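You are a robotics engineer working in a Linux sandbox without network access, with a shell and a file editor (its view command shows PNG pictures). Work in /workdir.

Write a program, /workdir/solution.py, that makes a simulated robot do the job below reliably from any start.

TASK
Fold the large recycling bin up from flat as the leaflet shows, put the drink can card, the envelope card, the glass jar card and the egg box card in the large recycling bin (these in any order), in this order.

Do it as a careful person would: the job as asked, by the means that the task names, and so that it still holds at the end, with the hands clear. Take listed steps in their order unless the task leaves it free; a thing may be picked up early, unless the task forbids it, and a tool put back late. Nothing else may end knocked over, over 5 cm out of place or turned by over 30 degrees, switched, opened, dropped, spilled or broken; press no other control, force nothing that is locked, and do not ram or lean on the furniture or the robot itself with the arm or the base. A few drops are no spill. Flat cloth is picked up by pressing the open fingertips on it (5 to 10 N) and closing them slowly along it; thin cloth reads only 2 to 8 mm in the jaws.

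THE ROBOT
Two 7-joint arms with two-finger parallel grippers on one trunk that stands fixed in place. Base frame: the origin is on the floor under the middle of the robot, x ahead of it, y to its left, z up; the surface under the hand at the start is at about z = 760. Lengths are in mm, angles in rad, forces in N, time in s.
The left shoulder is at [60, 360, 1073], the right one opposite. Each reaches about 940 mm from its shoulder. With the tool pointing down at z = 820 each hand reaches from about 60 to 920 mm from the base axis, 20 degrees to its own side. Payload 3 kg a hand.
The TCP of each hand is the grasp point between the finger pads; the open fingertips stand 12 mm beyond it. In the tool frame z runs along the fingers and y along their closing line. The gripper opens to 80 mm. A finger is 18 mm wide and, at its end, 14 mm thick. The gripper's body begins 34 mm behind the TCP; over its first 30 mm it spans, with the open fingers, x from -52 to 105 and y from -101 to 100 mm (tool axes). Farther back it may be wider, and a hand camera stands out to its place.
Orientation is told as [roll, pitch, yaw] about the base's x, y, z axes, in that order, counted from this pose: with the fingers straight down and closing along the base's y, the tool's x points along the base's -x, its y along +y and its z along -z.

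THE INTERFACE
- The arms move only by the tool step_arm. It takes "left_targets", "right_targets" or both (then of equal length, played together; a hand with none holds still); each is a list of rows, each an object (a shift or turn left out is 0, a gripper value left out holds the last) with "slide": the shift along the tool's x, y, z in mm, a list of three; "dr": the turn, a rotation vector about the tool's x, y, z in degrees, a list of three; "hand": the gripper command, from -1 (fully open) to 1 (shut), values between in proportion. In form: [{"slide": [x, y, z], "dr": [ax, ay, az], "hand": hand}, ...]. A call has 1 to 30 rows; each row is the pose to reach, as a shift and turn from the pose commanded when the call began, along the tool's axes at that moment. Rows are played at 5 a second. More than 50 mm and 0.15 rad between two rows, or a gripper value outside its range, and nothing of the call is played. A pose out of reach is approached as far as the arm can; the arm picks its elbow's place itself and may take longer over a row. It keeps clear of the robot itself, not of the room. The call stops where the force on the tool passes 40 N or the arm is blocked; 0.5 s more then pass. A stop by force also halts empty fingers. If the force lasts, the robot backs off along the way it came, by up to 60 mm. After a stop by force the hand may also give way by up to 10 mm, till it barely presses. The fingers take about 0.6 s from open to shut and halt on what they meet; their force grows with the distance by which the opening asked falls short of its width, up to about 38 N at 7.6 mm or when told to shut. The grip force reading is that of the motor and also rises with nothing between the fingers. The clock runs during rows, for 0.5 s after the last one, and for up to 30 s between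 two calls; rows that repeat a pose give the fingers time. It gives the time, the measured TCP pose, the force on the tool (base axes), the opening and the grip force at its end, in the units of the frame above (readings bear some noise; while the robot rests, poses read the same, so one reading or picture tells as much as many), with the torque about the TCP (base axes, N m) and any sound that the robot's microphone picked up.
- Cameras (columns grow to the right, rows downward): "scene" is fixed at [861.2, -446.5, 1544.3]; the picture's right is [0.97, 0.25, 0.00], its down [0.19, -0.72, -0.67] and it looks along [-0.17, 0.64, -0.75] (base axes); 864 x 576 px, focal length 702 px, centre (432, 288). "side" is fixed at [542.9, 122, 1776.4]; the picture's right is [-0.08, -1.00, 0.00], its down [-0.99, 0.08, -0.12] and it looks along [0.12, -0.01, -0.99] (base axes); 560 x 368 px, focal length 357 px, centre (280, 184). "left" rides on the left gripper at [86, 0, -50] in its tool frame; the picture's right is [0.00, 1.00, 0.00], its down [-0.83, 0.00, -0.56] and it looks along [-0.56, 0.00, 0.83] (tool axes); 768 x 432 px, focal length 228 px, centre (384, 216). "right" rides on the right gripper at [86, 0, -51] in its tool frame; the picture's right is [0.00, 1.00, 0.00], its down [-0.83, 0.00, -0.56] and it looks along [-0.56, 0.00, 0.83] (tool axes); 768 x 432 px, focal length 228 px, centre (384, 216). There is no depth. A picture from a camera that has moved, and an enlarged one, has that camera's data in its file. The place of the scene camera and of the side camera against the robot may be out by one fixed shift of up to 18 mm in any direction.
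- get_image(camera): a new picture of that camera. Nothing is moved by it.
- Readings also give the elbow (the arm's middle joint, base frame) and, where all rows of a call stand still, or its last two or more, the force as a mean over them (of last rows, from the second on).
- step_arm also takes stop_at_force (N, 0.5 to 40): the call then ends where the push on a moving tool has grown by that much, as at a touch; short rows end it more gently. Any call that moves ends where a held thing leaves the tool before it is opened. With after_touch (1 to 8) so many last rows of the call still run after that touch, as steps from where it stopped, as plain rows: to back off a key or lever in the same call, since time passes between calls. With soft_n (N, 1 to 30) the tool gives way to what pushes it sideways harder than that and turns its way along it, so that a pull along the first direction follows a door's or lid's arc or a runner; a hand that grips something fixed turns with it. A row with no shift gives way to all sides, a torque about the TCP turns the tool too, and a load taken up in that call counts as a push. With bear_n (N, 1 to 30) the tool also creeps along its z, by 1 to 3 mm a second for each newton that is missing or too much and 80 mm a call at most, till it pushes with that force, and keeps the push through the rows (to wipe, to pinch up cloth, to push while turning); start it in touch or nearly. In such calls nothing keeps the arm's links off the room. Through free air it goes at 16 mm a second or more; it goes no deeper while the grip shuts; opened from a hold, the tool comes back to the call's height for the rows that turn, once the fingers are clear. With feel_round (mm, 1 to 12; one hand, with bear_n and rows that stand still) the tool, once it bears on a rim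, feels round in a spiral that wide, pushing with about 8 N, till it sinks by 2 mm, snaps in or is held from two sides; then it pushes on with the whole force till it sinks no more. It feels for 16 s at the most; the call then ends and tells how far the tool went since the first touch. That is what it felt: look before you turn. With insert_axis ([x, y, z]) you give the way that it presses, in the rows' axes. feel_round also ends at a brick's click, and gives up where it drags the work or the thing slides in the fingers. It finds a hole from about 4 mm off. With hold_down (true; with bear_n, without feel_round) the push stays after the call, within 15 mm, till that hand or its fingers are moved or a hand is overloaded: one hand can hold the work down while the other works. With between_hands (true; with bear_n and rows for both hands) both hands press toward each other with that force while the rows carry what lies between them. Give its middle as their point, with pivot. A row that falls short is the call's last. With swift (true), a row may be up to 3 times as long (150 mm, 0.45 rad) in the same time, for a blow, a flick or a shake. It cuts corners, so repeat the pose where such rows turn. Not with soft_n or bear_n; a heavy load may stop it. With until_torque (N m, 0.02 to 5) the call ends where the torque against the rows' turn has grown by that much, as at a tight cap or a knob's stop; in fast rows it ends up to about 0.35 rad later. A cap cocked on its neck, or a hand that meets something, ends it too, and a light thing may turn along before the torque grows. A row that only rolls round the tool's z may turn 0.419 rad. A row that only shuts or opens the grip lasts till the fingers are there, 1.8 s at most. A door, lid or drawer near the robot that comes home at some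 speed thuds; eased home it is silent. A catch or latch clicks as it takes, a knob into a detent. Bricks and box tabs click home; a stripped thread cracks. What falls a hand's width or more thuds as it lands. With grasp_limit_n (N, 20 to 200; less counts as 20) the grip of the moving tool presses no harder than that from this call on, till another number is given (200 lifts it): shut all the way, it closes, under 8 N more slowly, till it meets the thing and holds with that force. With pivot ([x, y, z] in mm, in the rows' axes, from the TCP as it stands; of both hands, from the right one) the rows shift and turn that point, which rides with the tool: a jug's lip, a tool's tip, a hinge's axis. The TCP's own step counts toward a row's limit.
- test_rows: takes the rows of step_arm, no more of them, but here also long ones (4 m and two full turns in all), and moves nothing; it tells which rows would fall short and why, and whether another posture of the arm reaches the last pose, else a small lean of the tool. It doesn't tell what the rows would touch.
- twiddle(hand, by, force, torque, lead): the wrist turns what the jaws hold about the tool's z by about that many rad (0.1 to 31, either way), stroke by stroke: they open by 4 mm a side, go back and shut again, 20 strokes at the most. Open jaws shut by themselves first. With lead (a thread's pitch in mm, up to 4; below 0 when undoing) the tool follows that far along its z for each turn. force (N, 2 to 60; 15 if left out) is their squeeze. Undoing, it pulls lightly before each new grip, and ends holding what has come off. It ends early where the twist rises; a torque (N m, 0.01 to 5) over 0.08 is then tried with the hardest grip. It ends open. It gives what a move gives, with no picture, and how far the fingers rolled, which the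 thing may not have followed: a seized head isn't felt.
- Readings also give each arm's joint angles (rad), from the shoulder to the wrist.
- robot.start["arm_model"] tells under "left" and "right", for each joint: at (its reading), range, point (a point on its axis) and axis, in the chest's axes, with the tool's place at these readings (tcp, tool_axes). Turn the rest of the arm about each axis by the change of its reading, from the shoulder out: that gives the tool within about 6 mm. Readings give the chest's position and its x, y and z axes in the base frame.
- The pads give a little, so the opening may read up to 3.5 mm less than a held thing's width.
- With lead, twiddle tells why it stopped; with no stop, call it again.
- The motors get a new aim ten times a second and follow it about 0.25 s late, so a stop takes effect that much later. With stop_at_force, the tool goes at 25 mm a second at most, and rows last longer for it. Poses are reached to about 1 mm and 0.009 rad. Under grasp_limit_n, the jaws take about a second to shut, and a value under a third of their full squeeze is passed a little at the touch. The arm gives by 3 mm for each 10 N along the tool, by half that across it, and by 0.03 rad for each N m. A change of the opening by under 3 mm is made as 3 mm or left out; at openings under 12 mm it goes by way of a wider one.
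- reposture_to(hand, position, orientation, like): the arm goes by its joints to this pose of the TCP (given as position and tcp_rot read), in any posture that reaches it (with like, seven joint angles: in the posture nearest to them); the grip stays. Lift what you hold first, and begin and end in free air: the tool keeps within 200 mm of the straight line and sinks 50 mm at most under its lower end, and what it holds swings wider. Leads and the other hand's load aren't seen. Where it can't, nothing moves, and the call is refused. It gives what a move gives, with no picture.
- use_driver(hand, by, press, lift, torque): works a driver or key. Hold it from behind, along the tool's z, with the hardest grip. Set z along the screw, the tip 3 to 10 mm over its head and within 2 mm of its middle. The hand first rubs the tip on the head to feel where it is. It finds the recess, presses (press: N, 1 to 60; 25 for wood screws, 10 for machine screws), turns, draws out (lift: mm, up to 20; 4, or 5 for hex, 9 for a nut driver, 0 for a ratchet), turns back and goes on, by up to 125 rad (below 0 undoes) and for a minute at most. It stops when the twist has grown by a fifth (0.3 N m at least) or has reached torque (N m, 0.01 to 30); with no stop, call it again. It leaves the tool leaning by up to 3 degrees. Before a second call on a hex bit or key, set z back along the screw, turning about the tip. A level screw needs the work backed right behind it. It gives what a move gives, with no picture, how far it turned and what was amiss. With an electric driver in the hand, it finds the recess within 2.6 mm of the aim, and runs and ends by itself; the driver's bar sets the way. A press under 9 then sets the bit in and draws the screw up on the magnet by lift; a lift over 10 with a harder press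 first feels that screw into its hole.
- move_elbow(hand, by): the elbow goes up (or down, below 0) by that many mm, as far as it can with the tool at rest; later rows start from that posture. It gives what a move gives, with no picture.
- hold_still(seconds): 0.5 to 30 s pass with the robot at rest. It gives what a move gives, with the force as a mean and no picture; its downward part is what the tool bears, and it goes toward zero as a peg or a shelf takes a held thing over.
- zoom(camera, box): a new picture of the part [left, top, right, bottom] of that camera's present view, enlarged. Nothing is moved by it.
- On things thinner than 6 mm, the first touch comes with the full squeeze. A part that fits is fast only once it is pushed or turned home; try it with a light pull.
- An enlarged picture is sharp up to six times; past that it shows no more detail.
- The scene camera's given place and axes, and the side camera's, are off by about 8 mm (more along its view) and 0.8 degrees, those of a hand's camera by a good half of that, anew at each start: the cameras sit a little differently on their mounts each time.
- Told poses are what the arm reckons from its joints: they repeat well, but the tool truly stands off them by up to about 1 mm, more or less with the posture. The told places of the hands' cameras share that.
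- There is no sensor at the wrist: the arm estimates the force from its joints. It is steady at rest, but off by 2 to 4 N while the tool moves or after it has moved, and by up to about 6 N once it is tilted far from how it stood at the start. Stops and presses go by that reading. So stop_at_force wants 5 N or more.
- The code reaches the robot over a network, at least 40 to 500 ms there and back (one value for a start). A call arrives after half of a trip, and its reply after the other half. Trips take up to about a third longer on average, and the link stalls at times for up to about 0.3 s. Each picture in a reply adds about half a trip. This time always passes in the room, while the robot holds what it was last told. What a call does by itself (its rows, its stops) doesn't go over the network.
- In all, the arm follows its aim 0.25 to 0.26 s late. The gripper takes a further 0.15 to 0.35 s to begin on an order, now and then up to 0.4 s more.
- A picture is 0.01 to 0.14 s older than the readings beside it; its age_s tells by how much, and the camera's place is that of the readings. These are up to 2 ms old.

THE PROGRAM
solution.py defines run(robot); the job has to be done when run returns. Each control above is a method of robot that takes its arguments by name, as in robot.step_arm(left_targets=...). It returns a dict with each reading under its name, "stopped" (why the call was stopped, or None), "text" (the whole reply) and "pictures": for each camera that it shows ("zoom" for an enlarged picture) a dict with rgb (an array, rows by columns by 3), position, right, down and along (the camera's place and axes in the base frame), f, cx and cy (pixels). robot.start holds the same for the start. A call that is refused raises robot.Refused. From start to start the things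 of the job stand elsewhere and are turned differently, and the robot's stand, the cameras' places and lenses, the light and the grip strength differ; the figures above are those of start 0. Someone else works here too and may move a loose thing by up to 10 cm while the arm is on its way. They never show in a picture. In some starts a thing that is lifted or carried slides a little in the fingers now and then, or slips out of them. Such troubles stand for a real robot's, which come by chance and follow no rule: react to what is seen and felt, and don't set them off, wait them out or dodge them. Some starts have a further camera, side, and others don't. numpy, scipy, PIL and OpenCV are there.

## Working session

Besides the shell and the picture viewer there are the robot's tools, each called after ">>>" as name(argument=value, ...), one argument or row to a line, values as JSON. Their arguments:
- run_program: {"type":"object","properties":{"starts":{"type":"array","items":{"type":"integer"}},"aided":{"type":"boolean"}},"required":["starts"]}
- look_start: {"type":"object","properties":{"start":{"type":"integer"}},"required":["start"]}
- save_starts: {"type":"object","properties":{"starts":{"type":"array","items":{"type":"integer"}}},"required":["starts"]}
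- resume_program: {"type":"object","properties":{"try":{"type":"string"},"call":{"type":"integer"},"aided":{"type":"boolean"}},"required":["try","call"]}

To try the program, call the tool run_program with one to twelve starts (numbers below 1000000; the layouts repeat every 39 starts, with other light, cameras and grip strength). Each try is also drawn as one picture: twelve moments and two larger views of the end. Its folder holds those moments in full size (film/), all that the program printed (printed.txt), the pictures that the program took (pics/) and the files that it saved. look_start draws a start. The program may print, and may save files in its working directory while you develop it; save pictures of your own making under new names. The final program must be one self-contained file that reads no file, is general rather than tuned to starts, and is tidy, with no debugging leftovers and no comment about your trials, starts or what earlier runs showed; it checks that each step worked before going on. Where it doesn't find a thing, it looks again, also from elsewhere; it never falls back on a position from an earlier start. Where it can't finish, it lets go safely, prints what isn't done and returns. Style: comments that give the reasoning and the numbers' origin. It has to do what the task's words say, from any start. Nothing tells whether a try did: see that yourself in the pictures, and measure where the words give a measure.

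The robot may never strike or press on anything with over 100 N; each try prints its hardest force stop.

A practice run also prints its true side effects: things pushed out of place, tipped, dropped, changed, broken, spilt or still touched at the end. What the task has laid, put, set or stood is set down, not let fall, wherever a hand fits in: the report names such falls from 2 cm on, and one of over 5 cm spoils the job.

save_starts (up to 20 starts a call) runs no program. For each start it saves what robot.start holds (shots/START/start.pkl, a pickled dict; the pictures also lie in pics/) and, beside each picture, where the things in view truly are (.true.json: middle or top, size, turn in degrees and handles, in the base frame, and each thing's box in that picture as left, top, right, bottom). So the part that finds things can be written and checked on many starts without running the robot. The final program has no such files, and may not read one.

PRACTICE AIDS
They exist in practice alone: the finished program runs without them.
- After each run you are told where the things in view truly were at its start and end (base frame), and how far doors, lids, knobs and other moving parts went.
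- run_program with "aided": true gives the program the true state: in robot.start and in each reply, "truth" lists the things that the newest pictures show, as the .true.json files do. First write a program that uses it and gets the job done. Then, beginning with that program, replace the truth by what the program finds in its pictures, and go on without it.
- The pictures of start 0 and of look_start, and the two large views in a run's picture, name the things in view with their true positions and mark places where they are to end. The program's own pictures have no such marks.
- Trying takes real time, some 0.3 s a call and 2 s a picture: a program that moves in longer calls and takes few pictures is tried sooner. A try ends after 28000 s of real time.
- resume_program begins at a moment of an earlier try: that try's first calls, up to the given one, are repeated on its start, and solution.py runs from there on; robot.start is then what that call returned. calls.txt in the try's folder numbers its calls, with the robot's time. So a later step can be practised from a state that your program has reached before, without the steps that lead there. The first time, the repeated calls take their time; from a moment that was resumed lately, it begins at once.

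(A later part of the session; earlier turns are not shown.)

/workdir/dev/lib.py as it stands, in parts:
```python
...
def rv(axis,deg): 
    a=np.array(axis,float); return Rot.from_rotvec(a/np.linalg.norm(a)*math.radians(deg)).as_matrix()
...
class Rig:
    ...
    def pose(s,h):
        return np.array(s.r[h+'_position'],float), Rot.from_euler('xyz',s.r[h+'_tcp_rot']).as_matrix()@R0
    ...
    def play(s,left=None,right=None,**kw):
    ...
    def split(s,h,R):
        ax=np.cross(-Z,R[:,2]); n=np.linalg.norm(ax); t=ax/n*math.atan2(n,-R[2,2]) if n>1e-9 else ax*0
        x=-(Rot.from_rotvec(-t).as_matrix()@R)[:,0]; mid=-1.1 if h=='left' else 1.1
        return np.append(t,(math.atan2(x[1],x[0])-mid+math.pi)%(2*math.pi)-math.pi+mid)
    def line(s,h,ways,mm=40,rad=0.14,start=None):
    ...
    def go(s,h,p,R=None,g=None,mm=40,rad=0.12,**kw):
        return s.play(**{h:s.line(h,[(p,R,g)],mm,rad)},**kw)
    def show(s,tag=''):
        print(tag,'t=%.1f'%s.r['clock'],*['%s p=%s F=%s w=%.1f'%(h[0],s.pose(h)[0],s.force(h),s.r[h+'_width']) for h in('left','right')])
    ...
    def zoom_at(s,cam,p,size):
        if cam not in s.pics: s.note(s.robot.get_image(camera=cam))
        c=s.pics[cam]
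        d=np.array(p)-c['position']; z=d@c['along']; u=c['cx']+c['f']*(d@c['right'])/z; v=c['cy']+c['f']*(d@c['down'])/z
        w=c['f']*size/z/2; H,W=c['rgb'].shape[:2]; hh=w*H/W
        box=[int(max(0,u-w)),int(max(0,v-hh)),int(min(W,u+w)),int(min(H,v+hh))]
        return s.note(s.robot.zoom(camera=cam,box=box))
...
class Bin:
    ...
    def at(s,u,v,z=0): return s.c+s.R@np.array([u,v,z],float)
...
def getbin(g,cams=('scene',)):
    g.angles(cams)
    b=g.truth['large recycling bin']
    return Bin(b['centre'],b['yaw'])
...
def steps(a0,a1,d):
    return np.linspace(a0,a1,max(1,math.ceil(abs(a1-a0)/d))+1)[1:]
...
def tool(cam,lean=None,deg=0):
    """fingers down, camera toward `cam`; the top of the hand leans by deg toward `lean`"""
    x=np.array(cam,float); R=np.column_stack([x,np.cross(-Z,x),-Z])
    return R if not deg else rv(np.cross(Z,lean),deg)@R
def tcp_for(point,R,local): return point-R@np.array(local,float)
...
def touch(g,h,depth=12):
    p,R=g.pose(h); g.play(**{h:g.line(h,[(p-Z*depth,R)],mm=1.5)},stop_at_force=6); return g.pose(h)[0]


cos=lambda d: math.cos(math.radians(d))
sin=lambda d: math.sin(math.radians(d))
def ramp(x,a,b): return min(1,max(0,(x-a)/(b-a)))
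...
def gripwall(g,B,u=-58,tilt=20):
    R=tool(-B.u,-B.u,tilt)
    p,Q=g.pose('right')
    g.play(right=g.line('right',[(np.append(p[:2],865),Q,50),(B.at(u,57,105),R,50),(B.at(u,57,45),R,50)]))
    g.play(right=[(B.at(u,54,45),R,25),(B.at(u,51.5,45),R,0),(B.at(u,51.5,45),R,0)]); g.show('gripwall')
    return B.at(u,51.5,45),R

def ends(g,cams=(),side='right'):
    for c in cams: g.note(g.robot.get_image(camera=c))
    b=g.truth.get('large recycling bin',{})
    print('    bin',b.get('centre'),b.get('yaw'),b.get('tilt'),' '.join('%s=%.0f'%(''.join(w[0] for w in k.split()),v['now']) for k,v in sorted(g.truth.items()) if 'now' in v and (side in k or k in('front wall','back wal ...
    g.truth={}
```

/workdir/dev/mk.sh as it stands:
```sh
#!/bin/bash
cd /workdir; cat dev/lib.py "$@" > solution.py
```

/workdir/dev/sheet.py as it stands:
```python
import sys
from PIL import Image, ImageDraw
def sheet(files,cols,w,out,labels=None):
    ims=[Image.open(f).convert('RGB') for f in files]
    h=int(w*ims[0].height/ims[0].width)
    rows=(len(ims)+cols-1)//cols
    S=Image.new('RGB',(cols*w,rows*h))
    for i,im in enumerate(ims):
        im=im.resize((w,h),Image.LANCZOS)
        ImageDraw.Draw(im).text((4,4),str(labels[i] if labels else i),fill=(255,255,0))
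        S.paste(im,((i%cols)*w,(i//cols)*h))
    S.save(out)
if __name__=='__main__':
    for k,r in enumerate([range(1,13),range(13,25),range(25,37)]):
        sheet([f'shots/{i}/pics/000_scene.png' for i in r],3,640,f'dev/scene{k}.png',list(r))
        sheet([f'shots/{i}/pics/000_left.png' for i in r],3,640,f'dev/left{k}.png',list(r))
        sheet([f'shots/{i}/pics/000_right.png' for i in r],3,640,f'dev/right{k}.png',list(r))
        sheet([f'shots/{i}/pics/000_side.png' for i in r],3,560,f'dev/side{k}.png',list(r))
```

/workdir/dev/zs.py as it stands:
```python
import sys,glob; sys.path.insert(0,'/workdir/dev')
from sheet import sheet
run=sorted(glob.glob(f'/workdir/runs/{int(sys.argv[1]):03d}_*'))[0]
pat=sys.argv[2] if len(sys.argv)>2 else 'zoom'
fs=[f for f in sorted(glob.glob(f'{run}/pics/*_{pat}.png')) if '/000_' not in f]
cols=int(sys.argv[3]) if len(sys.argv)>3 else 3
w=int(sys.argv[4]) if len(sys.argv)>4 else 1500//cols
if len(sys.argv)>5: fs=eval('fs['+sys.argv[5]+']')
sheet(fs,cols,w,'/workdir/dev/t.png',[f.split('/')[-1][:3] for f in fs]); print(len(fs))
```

```bash
cd /workdir; python3 dev/zs.py 26 zoom 3 520
```

```text
5
```

View /workdir/dev/t.png

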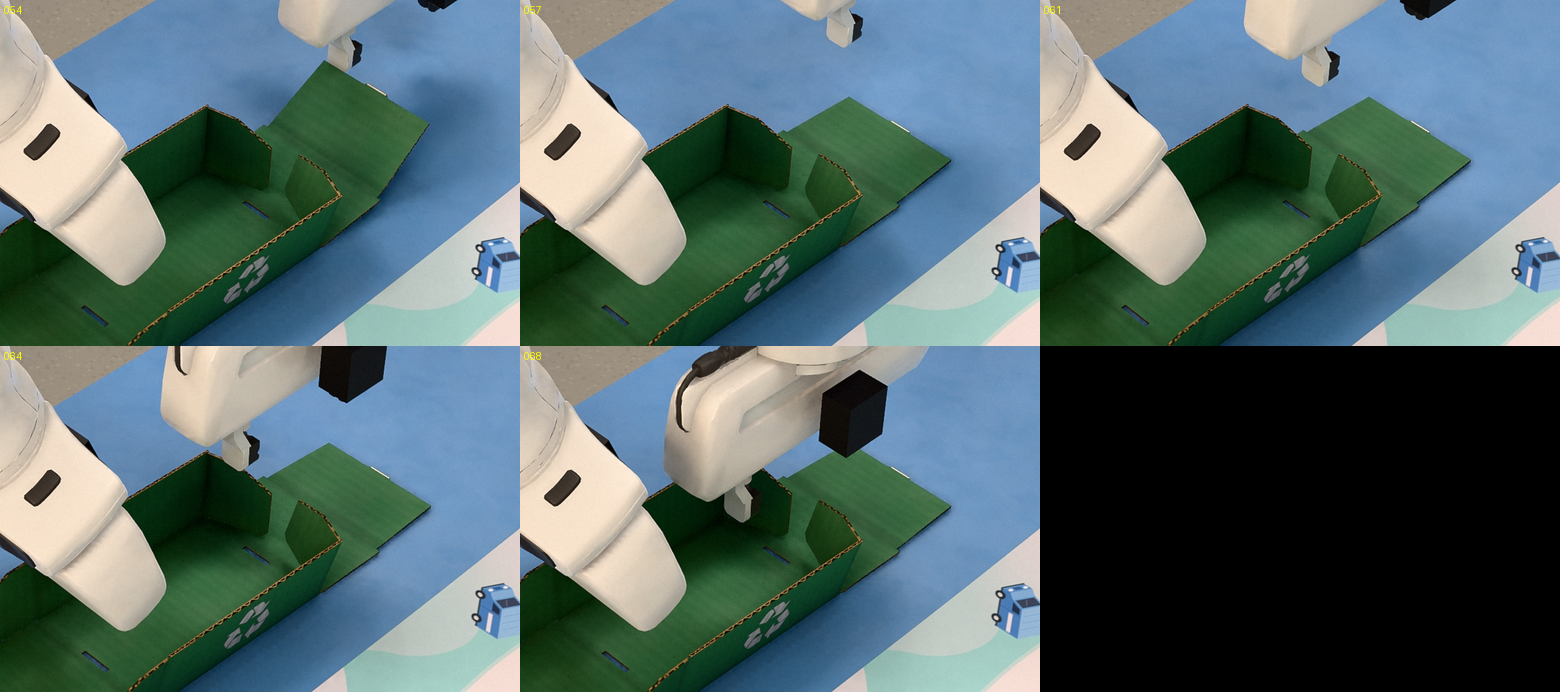

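```bash
cd /workdir; cat > dev/e15.py <<'EOF'
def run(robot):
    g=Rig(robot); B=getbin(g)
    g.go('left',B.at(260,0,170),tool(B.v))
    gripwall(g,B,-60,25); B=getbin(g)
    n=B.u; w=80; Rt=117.2
    R=tool(B.v,-n,2); sg=np.sign(R[:,1]@n); lead=np.array([0,-sg*(w/2+14),12])
    P=lambda d,z,v: (tcp_for(B.at(75.8+d,v,1+z),R,lead),R,w)
    def look(tag):
        g.show(tag); g.truth={}; g.zoom_at('scene',B.at(70,0,50),330); ends(g,['left'])
    g.play(left=g.line('left',[P(Rt+9,60,25),P(Rt+9,3,25)]))
    p=touch(g,'left'); z0=(p+R@lead)[2]-761+0.2; g.show('touch %.2f'%z0)
    def A(a,c):
        t=a+c; d=59.3*cos(a); z=59.3*sin(a); drop=12*ramp(t,20,70); v=25-25*ramp(a,45,90)
        if t<=90: return P(d+(55+2*ramp(t,45,90))*cos(t)+sin(t),z0+z+57*sin(t)-drop,v)
        return P(d+45*cos(t)+sin(t),z+45*sin(t)-cos(t),v)
    g.play(left=g.line('left',[A(0,0)],mm=3)+[A(0,0)]*2); g.show('pressed')
    g.play(left=[A(0,t) for t in (2,4,7,10,14,18,24,31,38,45)]); look('c45')
    g.play(left=[A(t,45) for t in steps(0,25,4)]); look('a25')
    g.play(left=[A(t,45) for t in steps(25,55,5)]); look('a55')
    g.play(left=[A(t,45) for t in steps(55,90,5)]); look('a90')
    g.play(left=[A(90,t) for t in steps(45,90,8)]); look('c90')
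EOF
dev/mk.sh dev/e15.py
```

```text
(no output)
```

>>> resume_program(
  try="023_start17",
  call=29,
  aided=true,
)

```text
start 17: the program ran to its end; ended at 90 s after 23 calls; force stops 0; side effects: big bin back is still touched; picture: runs/027_start17/film.png
truly, at the start (base frame, mm): large recycling bin middle [634.0, 206.0, 761.0], turned 89.0 degrees; drink can card middle [639.0, -148.0, 786.0], turned -113.0 degrees; large recycling bin top [630.0, 206.0, 762.0], turned 89.0 degrees; envelope card middle [603.0, -233.0, 786.0], turned -113.0 degrees; glass jar card middle [681.0, -191.0, 786.0], turned -113.0 degrees; egg box card middle [645.0, -276.0, 786.0], turned -113.0 degrees; large recycling bin back wall middle [554.0, 208.0, 761.0], turned to -0.0 degrees (shut 90.0, open 0.0); large recycling bin left back ear middle [554.0, 113.0, 761.0], turned to 0.0 degrees (shut 90.0, open 0.0); large recycling bin left outer wall middle [631.0, 102.0, 761.0], turned to 0.0 degrees (shut 90.0, open 0.0); large recycling bin left wall top middle [631.0, 71.0, 761.0], turned to -0.0 degrees (shut 90.0, open 0.0); large recycling bin front wall middle [714.0, 204.0, 761.0], turned to -0.0 degrees (shut 90.0, open 0.0); large recycling bin right back ear middle [559.0, 304.0, 761.0], turned to -0.0 degrees (shut 90.0, open 0.0); large recycling bin left front ear middle [709.0, 109.0, 761.0], turned to -0.0 degrees (shut 90.0, open 0.0); large recycling bin right outer wall middle [637.0, 311.0, 761.0], turned to 0.0 degrees (shut 90.0, open 0.0); large recycling bin left inner wall middle [630.0, 41.0, 761.0], turned to -0.0 degrees (shut 90.0, open 0.0); glue tube card middle [663.0, -234.0, 786.0], turned -113.0 degrees
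truly, at the end (base frame, mm): large recycling bin middle [638.0, 205.0, 761.0], turned 88.0 degrees; drink can card middle [639.0, -148.0, 786.0], turned -113.0 degrees; large recycling bin top [634.0, 205.0, 762.0], turned 88.0 degrees; envelope card middle [603.0, -233.0, 786.0], turned -113.0 degrees; glass jar card middle [681.0, -191.0, 786.0], turned -113.0 degrees; egg box card middle [645.0, -276.0, 786.0], turned -113.0 degrees; large recycling bin left back ear middle [583.0, 111.0, 788.0], turned to -2.0 degrees (shut 90.0, open 0.0); large recycling bin right back ear middle [611.0, 286.0, 788.0], turned to 71.4 degrees (shut 90.0, open 0.0); large recycling bin right front ear middle [678.0, 284.0, 792.0], turned to 71.8 degrees (shut 90.0, open 0.0); large recycling bin back wall middle [587.0, 207.0, 790.0], turned to 90.3 degrees (shut 90.0, open 0.0); large recycling bin right outer wall middle [642.0, 309.0, 761.0], turned to 0.5 degrees (shut 90.0, open 0.0); large recycling bin left outer wall middle [634.0, 101.0, 761.0], turned to 0.3 degrees (shut 90.0, open 0.0); large recycling bin right wall top middle [643.0, 340.0, 761.0], turned to -1.1 degrees (shut 90.0, open 0.0); large recycling bin right inner wall middle [644.0, 368.0, 773.0], turned to 24.4 degrees (shut 90.0, open 0.0); large recycling bin left wall top middle [633.0, 70.0, 761.0], turned to -0.2 degrees (shut 90.0, open 0.0); large recycling bin front wall middle [696.0, 203.0, 789.0], turned to 76.5 degrees (shut 90.0, open 0.0)
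truly, parts that move: large recycling bin back wall turns from 90 (shut) to 0 (open) degrees: -0 at the start, -0 to 90.6 on the way, 90.3 at the end; large recycling bin left back ear turns from 90 (shut) to 0 (open) degrees: 0 at the start, -2.1 to 0 on the way, -2 at the end; large recycling bin left outer wall turns from 90 (shut) to 0 (open) degrees: 0 at the start, -1.1 to 0.3 on the way, 0.3 at the end; large recycling bin left wall top turns from 90 (shut) to 0 (open) degrees: -0 at the start, -0.4 to -0 on the way, -0.2 at the end; large recycling bin front wall turns from 90 (shut) to 0 (open) degrees: -0 at the start, -0 to 77.1 on the way, 76.5 at the end; large recycling bin right back ear turns from 90 (shut) to 0 (open) degrees: -0 at the start, -0 to 71.7 on the way, 71.4 at the end; large recycling bin left front ear turns from 90 (shut) to 0 (open) degrees: -0 at the start, -1.8 to -0 on the way, -1.8 at the end; large recycling bin right outer wall turns from 90 (shut) to 0 (open) degrees: 0 at the start, 0 to 0.6 on the way, 0.5 at the end
   bin [639.0, 207.0, 761.0] 88.0 0 fw=77 lbe=-2 lfe=-2 liw=1 low=-1 lwt=-0 rbe=72 rfe=72 row=1 rwt=-0
gripwall t=71.2 l p=[648.9 466.5 929.8] F=[-0.8  0.   0.6] w=25.2 r p=[585.4 148.9 804.8] F=[0.1 0.5 1.1] w=1.5
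   bin [638.0, 205.0, 761.0] 88.0 0 bw=90 fw=76 lbe=-2 lfe=-2 liw=1 low=0 lwt=-0 rbe=71 rfe=72 row=0
touch -0.28 t=75.5 l p=[620.4 461.2 774.4] F=[ 0.4 -0.9  1.3] w=79.9 r p=[585.2 148.6 804.8] F=[-0.1 -0.2  0.8] w=1.5
pressed t=77.3 l p=[621.5 451.2 774.9] F=[0.7 2.9 0.8] w=79.5 r p=[585.8 147.6 804.6] F=[-0.3 -2.3  0.9] w=1.5
c45 t=80.0 l p=[621.4 435.8 811.4] F=[1.  8.2 4.7] w=78.8 r p=[586.1 146.4 805. ] F=[-0.8 -4.9  1.4] w=1.5
    bin [639.0, 202.0, 761.0] 88.0 0 bw=91 fw=76 riw=30 row=0 rwt=12
a25 t=82.6 l p=[620.  405.2 838.3] F=[ 0.3  0.3 -0.3] w=79.9 r p=[585.6 148.6 804.6] F=[ 0.1  0.4 -0.2] w=1.5
    bin [638.0, 205.0, 761.0] 88.0 0 bw=90 fw=76 riw=24 row=0 rwt=-1
a55 t=84.9 l p=[624.4 362.4 868.1] F=[-0.4  0.1 -0.8] w=79.9 r p=[585.4 148.7 804.6] F=[-0.1  0.8  0. ] w=1.5
    bin [638.0, 205.0, 761.0] 88.0 0 bw=90 rbe=71 rfe=72 riw=24 row=0 rwt=-1
a90 t=87.4 l p=[640.9 303.3 866.7] F=[-1.  -0.7  0.8] w=79.9 r p=[585.4 148.7 804.6] F=[-0.1  0.5 -0.4] w=1.5
    bin [638.0, 205.0, 761.0] 88.0 0 bw=90 rbe=71 rfe=72 riw=24 row=0 rwt=-1
c90 t=89.8 l p=[641.1 288.5 834.6] F=[-0.1 -1.3 -0.6] w=79.9 r p=[585.4 148.7 804.6] F=[ 0.1  0.4 -0.1] w=1.5
    bin [638.0, 205.0, 761.0] 88.0 0 bw=90 fw=76 rbe=71 rfe=72 riw=24 row=0 rwt=-1
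```

```bash
cd /workdir; python3 dev/zs.py 27 zoom 3 520
```

```text
5
```

```bash
cd /workdir; python3 -c "
import cv2,glob,numpy as np
a=cv2.imread(sorted(glob.glob('runs/026_start17/pics/*zoom.png'))[0]); b=cv2.imread(sorted(glob.glob('runs/027_start17/pics/*zoom.png'))[0]); print(a.shape)
cv2.imwrite('dev/t.png',np.hstack([cv2.resize(x[0:400,350:800],None,fx=1.7,fy=1.7) for x in (a,b)]))"
```

```text
(576, 864, 3)
```

View /workdir/dev/t.png

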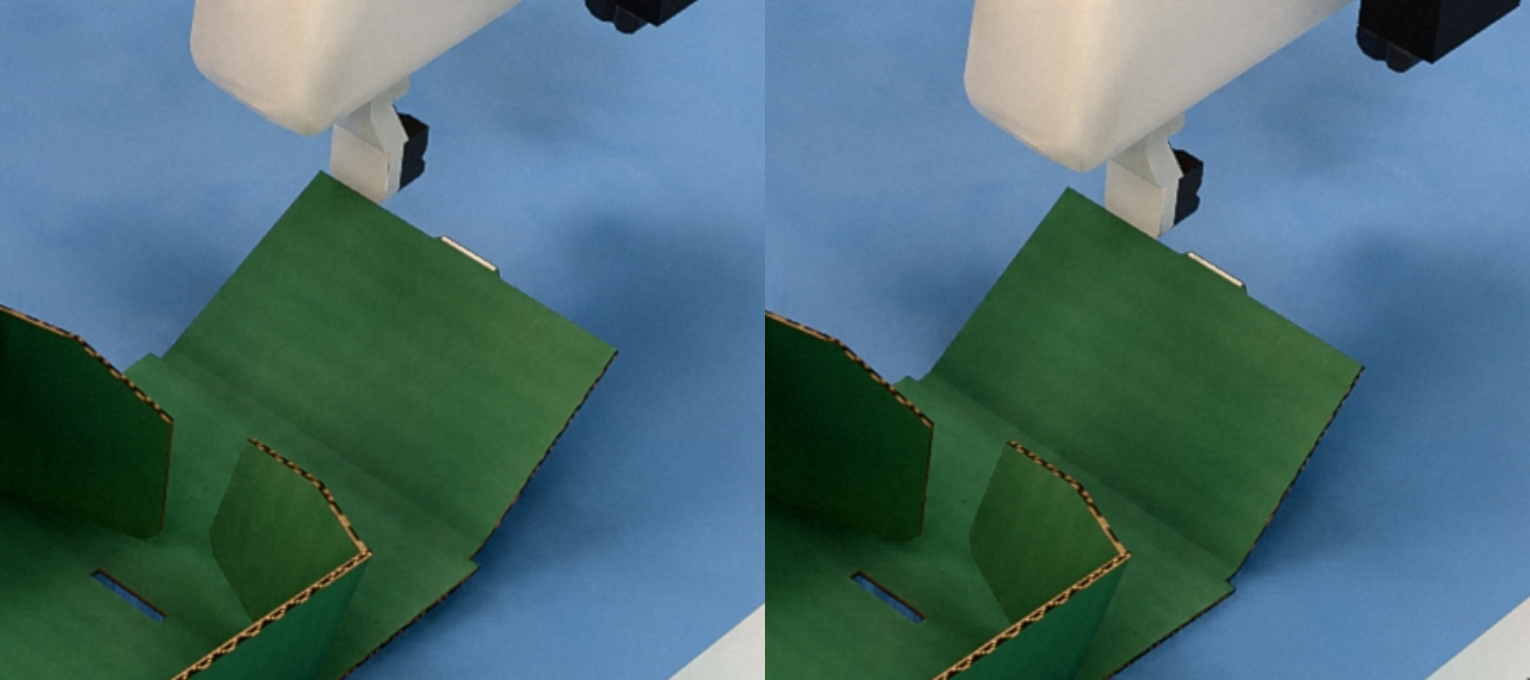

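```bash
cd /workdir; cat >> dev/lib.py <<'EOF'
def pitch(g,B,p,R,top=45,slide=3):
    O=B.at(75.8,0,1)
    W=lambda t:(O+rv(B.v,t)@(p-O)+Z*2*ramp(t,0,10)-B.u*slide*max(0,t-5),rv(B.v,t)@R,0)
    g.play(right=[W(t) for t in steps(0,top,5)]); g.show('pitched'); print(W(top)[0]); g.truth={}; ends(g,['left'])
    g.play(right=[W(t) for t in steps(top,0,5)]+[W(0)]); g.show('back')
EOF
cat > dev/e16.py <<'EOF'
def run(robot):
    g=Rig(robot); B=getbin(g)
    g.go('left',B.at(260,0,170),tool(B.v))
    p,R=gripwall(g,B,-60,25); B=getbin(g)
    pitch(g,B,p,R); B=getbin(g)
    n=B.u; w=80; Rt=117.2
    R=tool(B.v); sg=np.sign(R[:,1]@n); lead=np.array([0,-sg*(w/2+14),12])
    P=lambda d,z,v=0: (tcp_for(B.at(75.8+d,v,1+z),R,lead),R,w)
    def look(tag):
        g.show(tag); g.truth={}; g.zoom_at('scene',B.at(70,0,50),330); ends(g,['left'])
    g.play(left=g.line('left',[P(Rt+9,60,25),P(Rt+9,5,25)])); look('before')
    def A(t): return P(Rt*cos(t)+sin(t),max(5,Rt*sin(t)-30+16*ramp(t,15,75)),25-25*ramp(t,45,90))
    g.play(left=[A(t) for t in steps(5,50,5)]); look('a50')
    g.play(left=[A(t) for t in steps(50,90,6)]); look('a90')
    def C(t): return P(-2.4*ramp(t,90,135)+45*cos(t)+sin(t),58+45*sin(t)-cos(t),0)
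    g.play(left=[C(t) for t in steps(90,135,8)]); look('c135')
    g.play(left=[C(t) for t in steps(135,180,8)]); look('c180')
EOF
dev/mk.sh dev/e16.py
```

```text
(no output)
```

>>> resume_program(
  try="023_start17",
  call=29,
  aided=true,
)

```text
start 17: the program ran to its end; ended at 90 s after 24 calls; force stops 0; side effects: big bin back is still touched; picture: runs/028_start17/film.png
truly, at the start (base frame, mm): large recycling bin middle [634.0, 206.0, 761.0], turned 89.0 degrees; drink can card middle [639.0, -148.0, 786.0], turned -113.0 degrees; large recycling bin top [630.0, 206.0, 762.0], turned 89.0 degrees; envelope card middle [603.0, -233.0, 786.0], turned -113.0 degrees; glass jar card middle [681.0, -191.0, 786.0], turned -113.0 degrees; egg box card middle [645.0, -276.0, 786.0], turned -113.0 degrees; large recycling bin back wall middle [554.0, 208.0, 761.0], turned to -0.0 degrees (shut 90.0, open 0.0); large recycling bin left back ear middle [554.0, 113.0, 761.0], turned to 0.0 degrees (shut 90.0, open 0.0); large recycling bin left outer wall middle [631.0, 102.0, 761.0], turned to 0.0 degrees (shut 90.0, open 0.0); large recycling bin left wall top middle [631.0, 71.0, 761.0], turned to -0.0 degrees (shut 90.0, open 0.0); large recycling bin front wall middle [714.0, 204.0, 761.0], turned to -0.0 degrees (shut 90.0, open 0.0); large recycling bin right back ear middle [559.0, 304.0, 761.0], turned to -0.0 degrees (shut 90.0, open 0.0); large recycling bin left front ear middle [709.0, 109.0, 761.0], turned to -0.0 degrees (shut 90.0, open 0.0); large recycling bin right outer wall middle [637.0, 311.0, 761.0], turned to 0.0 degrees (shut 90.0, open 0.0); large recycling bin left inner wall middle [630.0, 41.0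, 761.0], turned to -0.0 degrees (shut 90.0, open 0.0); glue tube card middle [663.0, -234.0, 786.0], turned -113.0 degrees
truly, at the end (base frame, mm): large recycling bin middle [638.0, 205.0, 761.0], turned 88.0 degrees; drink can card middle [639.0, -148.0, 786.0], turned -113.0 degrees; large recycling bin top [634.0, 205.0, 762.0], turned 88.0 degrees; envelope card middle [603.0, -233.0, 786.0], turned -113.0 degrees; glass jar card middle [681.0, -191.0, 786.0], turned -113.0 degrees; egg box card middle [645.0, -276.0, 786.0], turned -113.0 degrees; large recycling bin left back ear middle [583.0, 111.0, 788.0], turned to -2.0 degrees (shut 90.0, open 0.0); large recycling bin right back ear middle [611.0, 284.0, 788.0], turned to 76.2 degrees (shut 90.0, open 0.0); large recycling bin right front ear middle [677.0, 284.0, 792.0], turned to 71.4 degrees (shut 90.0, open 0.0); large recycling bin back wall middle [587.0, 206.0, 790.0], turned to 90.0 degrees (shut 90.0, open 0.0); large recycling bin right outer wall middle [641.0, 309.0, 766.0], turned to 10.0 degrees (shut 90.0, open 0.0); large recycling bin right wall top middle [642.0, 339.0, 773.0], turned to 18.1 degrees (shut 90.0, open 0.0); large recycling bin left outer wall middle [634.0, 100.0, 761.0], turned to 0.5 degrees (shut 90.0, open 0.0); large recycling bin right inner wall middle [643.0, 366.0, 786.0], turned to -1.1 degrees (shut 90.0, open 0.0); large recycling bin left wall top middle [634.0, 70.0, 761.0], turned to -0.2 degrees (shut 90.0, open 0.0); large recycling bin front wall middle [695.0, 203.0, 789.0], turned to 76.5 degrees (shut 90.0, open 0.0)
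truly, parts that move: large recycling bin back wall turns from 90 (shut) to 0 (open) degrees: -0 at the start, -0 to 90.3 on the way, 90 at the end; large recycling bin left back ear turns from 90 (shut) to 0 (open) degrees: 0 at the start, -2.1 to 0 on the way, -2 at the end; large recycling bin left outer wall turns from 90 (shut) to 0 (open) degrees: 0 at the start, -1.1 to 0.5 on the way, 0.5 at the end; large recycling bin left wall top turns from 90 (shut) to 0 (open) degrees: -0 at the start, -0.4 to -0 on the way, -0.2 at the end; large recycling bin front wall turns from 90 (shut) to 0 (open) degrees: -0 at the start, -0 to 77.1 on the way, 76.5 at the end; large recycling bin right back ear turns from 90 (shut) to 0 (open) degrees: -0 at the start, -0 to 85.8 on the way, 76.2 at the end; large recycling bin left front ear turns from 90 (shut) to 0 (open) degrees: -0 at the start, -1.8 to -0 on the way, -1.8 at the end; large recycling bin right outer wall turns from 90 (shut) to 0 (open) degrees: 0 at the start, 0 to 40.5 on the way, 10 at the end
   bin [639.0, 207.0, 761.0] 88.0 0 fw=77 lbe=-2 lfe=-2 liw=1 low=-1 lwt=-0 rbe=72 rfe=72 row=1 rwt=-0
gripwall t=71.2 l p=[648.9 466.5 929.8] F=[-0.8  0.   0.6] w=25.2 r p=[585.4 148.9 804.8] F=[0.1 0.5 1.1] w=1.5
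   bin [638.0, 205.0, 761.0] 88.0 0 bw=90 fw=76 lbe=-2 lfe=-2 liw=1 low=0 lwt=-0 rbe=71 rfe=72 row=0
pitched t=74.0 l p=[648.9 466.5 929.8] F=[-1.4 -0.7 -0.9] w=25.2 r p=[583.5  98.7 888.8] F=[ 1.2  1.1 -0.4] w=1.5
[583.7  99.2 888.7]
    bin [635.0, 108.0, 817.0] 88.0 44 bw=90 fw=76 rbe=86 rfe=72 row=40
back t=76.9 l p=[648.7 466.7 929.8] F=[-1.3 -0.8 -0.4] w=25.2 r p=[585.2 149.  805.1] F=[0.1 1.6 2. ] w=1.5
   bin [638.0, 206.0, 761.0] 88.0 0 bw=90 fw=76 lbe=-2 lfe=-2 liw=1 low=0 lwt=-0 rbe=74 rfe=72 row=8
before t=79.5 l p=[620.2 462.4 777.6] F=[0.6 0.1 0.2] w=79.9 r p=[585.1 148.4 804.9] F=[-0.2  1.2  3.2] w=1.5
    bin [638.0, 205.0, 761.0] 88.0 0 bw=90 fw=76 rbe=74 riw=1 rwt=1
a50 t=82.4 l p=[623.5 412.3 843. ] F=[-0.2  1.2 -0.5] w=79.9 r p=[585.8 148.6 805.8] F=[0.2 1.1 2.1] w=1.9
    bin [640.0, 205.0, 762.0] 88.0 0 bw=88 fw=76 riw=13 row=18 rwt=39
a90 t=84.9 l p=[642.7 336.9 876.4] F=[-0.8  0.5 -0.9] w=79.9 r p=[585.3 147.8 805.2] F=[ 0.5 -0.2  1.8] w=1.5
    bin [638.0, 205.0, 761.0] 88.0 0 bw=90 rbe=76 rfe=71 riw=-1 row=10 rwt=18
c135 t=87.2 l p=[641.6 302.  863.5] F=[ 0.7 -0.2  0.4] w=79.9 r p=[585.  147.9 805.2] F=[ 0.  -0.3  2.6] w=1.5
    bin [638.0, 205.0, 761.0] 88.0 0 bw=90 rbe=76 rfe=71 riw=-1 row=10 rwt=18
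c180 t=89.5 l p=[640.1 288.5 831.5] F=[-0.1 -0.7  1. ] w=79.9 r p=[585.  148.  805.2] F=[-0.2 -0.3  3. ] w=1.5
    bin [638.0, 205.0, 761.0] 88.0 0 bw=90 fw=76 rbe=76 rfe=71 riw=-1 row=10 rwt=18
```

```bash
cd /workdir; python3 dev/zs.py 28 zoom 3 520
```

```text
5
```

View /workdir/dev/t.png

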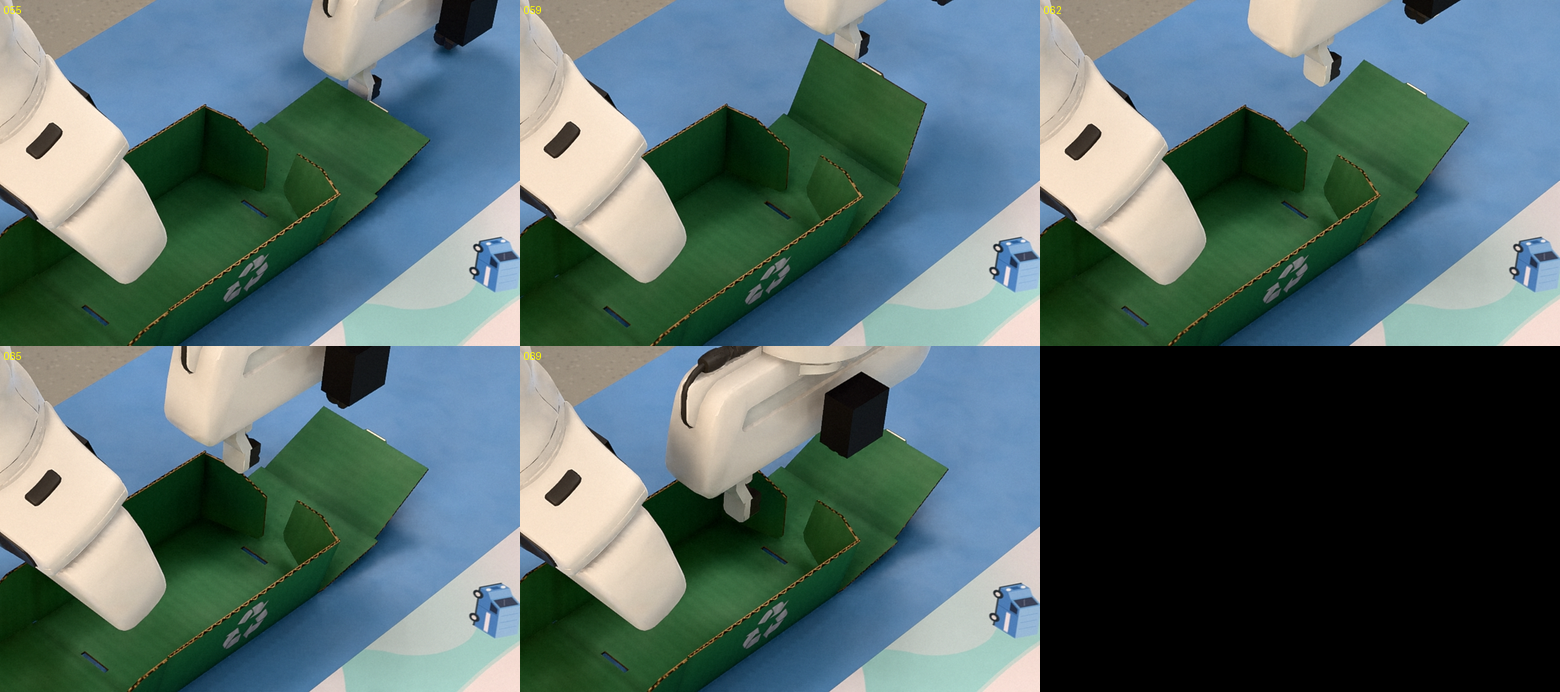

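```bash
cd /workdir; cat >> dev/lib.py <<'EOF'
def onwall(B,ang,u=-60,tilt=25,r=44,w=0,off=0):
    H=B.at(u,51.5,1); Q=rv(B.u,-(90-ang))
    return H+Q@(Z*r+B.v*off),Q@tool(-B.u,-B.u,tilt),w
def gripwall2(g,B,ang=74):
    p,Q=g.pose('right')
    g.play(right=g.line('right',[(np.append(p[:2],865),Q,50),onwall(B,ang,r=105,w=50),onwall(B,ang,w=50)]))
    g.play(right=[onwall(B,ang,w=20)]+[onwall(B,ang)]*2); g.show('gripwall')
    return onwall(B,ang)[:2]
EOF
cat > dev/e16.py <<'EOF'
def run(robot):
    g=Rig(robot); B=getbin(g)
    g.go('left',B.at(260,0,170),tool(B.v))
    p,R=gripwall2(g,B); B0=B; B=getbin(g)
    pitch(g,B,p,R); B=getbin(g)
    n=B.u; w=80; Rt=117.2
    R=tool(B.v); sg=np.sign(R[:,1]@n); lead=np.array([0,-sg*(w/2+14),12])
    P=lambda d,z,v=0: (tcp_for(B.at(75.8+d,v,1+z),R,lead),R,w)
    def look(tag):
        g.show(tag); g.truth={}; g.zoom_at('scene',B.at(70,0,50),330); ends(g,['left'])
    g.play(left=g.line('left',[P(Rt+9,60,25),P(Rt+9,5,25)])); look('before')
    def A(t): return P(Rt*cos(t)+sin(t),max(5,Rt*sin(t)-30+14*ramp(t,15,75)),25-25*ramp(t,45,90))
    g.play(left=[A(t) for t in steps(5,50,5)]); look('a50')
    g.play(left=[A(t) for t in steps(50,90,6)]); look('a90')
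    g.play(right=[onwall(B0,a) for a in steps(74,90,4)]); look('wall90')
    def C(t): return P(-2.4*ramp(t,90,135)+45*cos(t)+sin(t),58+45*sin(t)-cos(t),0)
    g.play(left=[C(t) for t in steps(90,135,8)]); look('c135')
    g.play(left=[C(t) for t in steps(135,180,8)]); look('c180')
EOF
dev/mk.sh dev/e16.py
```

```text
(no output)
```

>>> resume_program(
  try="023_start17",
  call=29,
  aided=true,
)

```text
start 17: the program ran to its end; ended at 93 s after 27 calls; force stops 0; side effects: big bin back is still touched; big bin right inner is still touched; picture: runs/029_start17/film.png
truly, at the start (base frame, mm): large recycling bin middle [634.0, 206.0, 761.0], turned 89.0 degrees; drink can card middle [639.0, -148.0, 786.0], turned -113.0 degrees; large recycling bin top [630.0, 206.0, 762.0], turned 89.0 degrees; envelope card middle [603.0, -233.0, 786.0], turned -113.0 degrees; glass jar card middle [681.0, -191.0, 786.0], turned -113.0 degrees; egg box card middle [645.0, -276.0, 786.0], turned -113.0 degrees; large recycling bin back wall middle [554.0, 208.0, 761.0], turned to -0.0 degrees (shut 90.0, open 0.0); large recycling bin left back ear middle [554.0, 113.0, 761.0], turned to 0.0 degrees (shut 90.0, open 0.0); large recycling bin left outer wall middle [631.0, 102.0, 761.0], turned to 0.0 degrees (shut 90.0, open 0.0); large recycling bin left wall top middle [631.0, 71.0, 761.0], turned to -0.0 degrees (shut 90.0, open 0.0); large recycling bin front wall middle [714.0, 204.0, 761.0], turned to -0.0 degrees (shut 90.0, open 0.0); large recycling bin right back ear middle [559.0, 304.0, 761.0], turned to -0.0 degrees (shut 90.0, open 0.0); large recycling bin left front ear middle [709.0, 109.0, 761.0], turned to -0.0 degrees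 (shut 90.0, open 0.0); large recycling bin right outer wall middle [637.0, 311.0, 761.0], turned to 0.0 degrees (shut 90.0, open 0.0); large recycling bin left inner wall middle [630.0, 41.0, 761.0], turned to -0.0 degrees (shut 90.0, open 0.0); glue tube card middle [663.0, -234.0, 786.0], turned -113.0 degrees
truly, at the end (base frame, mm): large recycling bin middle [639.0, 206.0, 761.0], turned 88.0 degrees; drink can card middle [639.0, -148.0, 786.0], turned -113.0 degrees; large recycling bin top [635.0, 206.0, 762.0], turned 88.0 degrees; envelope card middle [603.0, -233.0, 786.0], turned -113.0 degrees; glass jar card middle [681.0, -191.0, 786.0], turned -113.0 degrees; egg box card middle [645.0, -276.0, 786.0], turned -113.0 degrees; large recycling bin right wall top middle [641.0, 279.0, 819.0], turned to 63.6 degrees (shut 90.0, open 0.0); large recycling bin left back ear middle [583.0, 113.0, 788.0], turned to -2.1 degrees (shut 90.0, open 0.0); large recycling bin right inner wall middle [640.0, 249.0, 818.0], turned to 30.6 degrees (shut 90.0, open 0.0); large recycling bin right outer wall middle [642.0, 282.0, 790.0], turned to 90.3 degrees (shut 90.0, open 0.0); large recycling bin right back ear middle [613.0, 281.0, 788.0], turned to 89.8 degrees (shut 90.0, open 0.0); large recycling bin right front ear middle [681.0, 275.0, 794.0], turned to 98.2 degrees (shut 90.0, open 0.0); large recycling bin back wall middle [587.0, 208.0, 790.0], turned to 89.7 degrees (shut 90.0, open 0.0); large recycling bin left outer wall middle [634.0, 102.0, 761.0], turned to 0.5 degrees (shut 90.0, open 0.0); large recycling bin left wall top middle [633.0, 71.0, 761.0], turned to -0.3 degrees (shut 90.0, open 0.0); large recycling bin front wall middle [700.0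, 204.0, 788.0], turned to 69.6 degrees (shut 90.0, open 0.0)
truly, parts that move: large recycling bin back wall turns from 90 (shut) to 0 (open) degrees: -0 at the start, -0 to 89.7 on the way, 89.7 at the end; large recycling bin left back ear turns from 90 (shut) to 0 (open) degrees: 0 at the start, -2.1 to 0 on the way, -2.1 at the end; large recycling bin left outer wall turns from 90 (shut) to 0 (open) degrees: 0 at the start, -1.1 to 0.5 on the way, 0.5 at the end; large recycling bin left wall top turns from 90 (shut) to 0 (open) degrees: -0 at the start, -0.4 to -0 on the way, -0.3 at the end; large recycling bin front wall turns from 90 (shut) to 0 (open) degrees: -0 at the start, -0 to 77.1 on the way, 69.6 at the end; large recycling bin right back ear turns from 90 (shut) to 0 (open) degrees: -0 at the start, -0 to 90.1 on the way, 89.8 at the end; large recycling bin left front ear turns from 90 (shut) to 0 (open) degrees: -0 at the start, -1.8 to -0 on the way, -1.8 at the end; large recycling bin right outer wall turns from 90 (shut) to 0 (open) degrees: 0 at the start, 0 to 90.5 on the way, 90.3 at the end
   bin [639.0, 207.0, 761.0] 88.0 0 fw=77 lbe=-2 lfe=-2 liw=1 low=-1 lwt=-0 rbe=72 rfe=72 row=1 rwt=-0
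gripwall t=71.5 l p=[649.  466.6 929.4] F=[-0.3 -0.4  0.6] w=25.2 r p=[573.6 149.2 803.1] F=[ 0.1 -0.6 -0.7] w=1.5
   bin [639.0, 206.0, 761.0] 88.0 0 bw=74 fw=77 lbe=-2 lfe=-2 liw=1 low=0 lwt=-0 rbe=72 rfe=72 row=0
pitched t=74.3 l p=[648.9 466.6 929.4] F=[-0.1 -0.2  0.2] w=25.2 r p=[571.2  97.9 887.7] F=[ 1.7  0.2 -0.3] w=1.5
[571.6  98.7 888.2]
    bin [635.0, 109.0, 816.0] 88.0 44 bw=74 fw=76 rbe=71 rfe=72 row=42
back t=77.2 l p=[648.9 466.6 929.4] F=[-0.6  0.1  0.5] w=25.2 r p=[574.  149.3 803.4] F=[-0.6 -0.4  1. ] w=1.5
   bin [639.0, 207.0, 761.0] 88.0 0 bw=74 fw=76 lbe=-2 lfe=-2 liw=1 low=0 lwt=-0 rbe=71 rfe=72 riw=1
before t=79.8 l p=[621.4 463.4 778.8] F=[ 1.9 -0.6  1.2] w=79.9 r p=[574.  149.2 803.4] F=[ 0.  -1.2  0.6] w=1.5
    bin [639.0, 207.0, 761.0] 88.0 0 bw=74 fw=76 rbe=71 riw=1 rwt=1
a50 t=82.9 l p=[623.7 413.4 840.9] F=[-1.5  0.9  0.7] w=79.9 r p=[574.1 148.9 803.4] F=[ 0.8 -2.   0.2] w=1.5
    bin [639.0, 206.0, 761.0] 88.0 0 bw=74 rbe=71 riw=13 row=38 rwt=12
a90 t=85.4 l p=[643.3 338.1 874.1] F=[-0.3  0.5 -0.2] w=79.9 r p=[574.  149.2 803.3] F=[ 0.6 -1.1 -0.3] w=1.5
    bin [639.0, 207.0, 761.0] 88.0 0 bw=74 rbe=87 rfe=86 riw=9 row=82 rwt=9
wall90 t=87.4 l p=[643.8 337.6 874.1] F=[0.  0.4 0.3] w=79.9 r p=[585.  148.6 805.1] F=[-0.2  1.4  0.6] w=1.5
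    bin [638.0, 207.0, 762.0] 88.0 0 bw=90 rbe=89 rfe=87 riw=8 row=83 rwt=7
c135 t=89.7 l p=[641.9 303.6 864. ] F=[-0.2  0.9  0.4] w=79.9 r p=[585.1 148.3 805.1] F=[-0.4  1.6 -1. ] w=1.5
    bin [639.0, 206.0, 762.0] 88.0 0 bw=90 rbe=90 rfe=92 riw=17 row=90 rwt=30
c180 t=92.0 l p=[642.1 289.3 832.5] F=[0.4 0.3 1.9] w=79.9 r p=[585.1 148.4 805.1] F=[-0.2  1.8 -1.1] w=1.5
    bin [639.0, 206.0, 761.0] 88.0 0 bw=90 fw=70 rbe=90 rfe=98 riw=31 row=90 rwt=64
```

```bash
cd /workdir; python3 dev/zs.py 29 zoom 3 520
```

```text
6
```

View /workdir/dev/t.png

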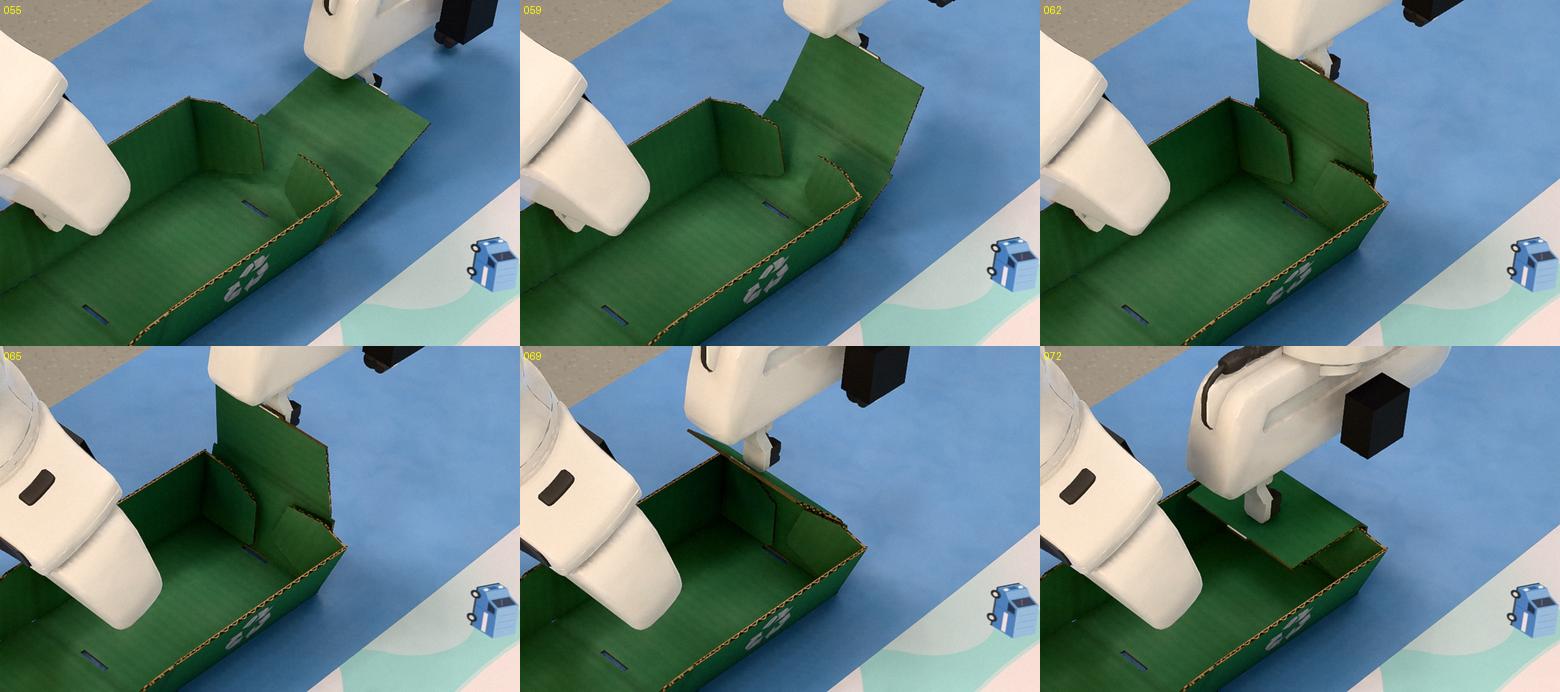

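```bash
cd /workdir; tail -8 runs/029_start17/calls.txt | cut -c1-150; cat > dev/e17.py <<'EOF'
def run(robot):
    g=Rig(robot); B=Bin((639,206),88)
    V=tool(B.v); v=0
    def look(tag):
        g.show(tag); print('   ',g.r.get('sound'),[l for l in g.r['text'].split('\n') if 'sound' in l or 'click' in l]); g.truth={}; g.zoom_at('scene',B.at(70,0,40),300); ends(g,['left'])
    Q=lambda ui,uo,z: (B.at((ui+uo)/2,v,z+12),V,uo-ui)
    g.play(left=[Q(42,122,54),Q(42,122,49),Q(42,108,49),Q(42,94,49),Q(42,84,49),Q(42,79,49)]); look('z49')
    g.play(left=[Q(43,79,z) for z in (44,39,34)]+[Q(46,79,28),Q(50,79,22)]); look('z22')
    g.play(left=[Q(ui,78,20) for ui in (54,58,62,66)]); look('w12')
    g.play(left=[(B.at(73.4,v,32),V,0)]*3); look('shut'); print(g.r['text'][-900:])
    g.play(left=[(B.at(73.4,v,32),V,30)]*3+g.line('left',[(B.at(73.4,v,110),V,30),(B.at(200,v,150),V,30)])); look('open')
EOF
dev/mk.sh dev/e17.py
```

```text
49 87.5 s zoom
50 87.8 s get_image
51 89.7 s step_arm
52 89.8 s zoom
53 90.1 s get_image
54 92.0 s step_arm
55 92.1 s zoom
56 92.4 s get_image
```

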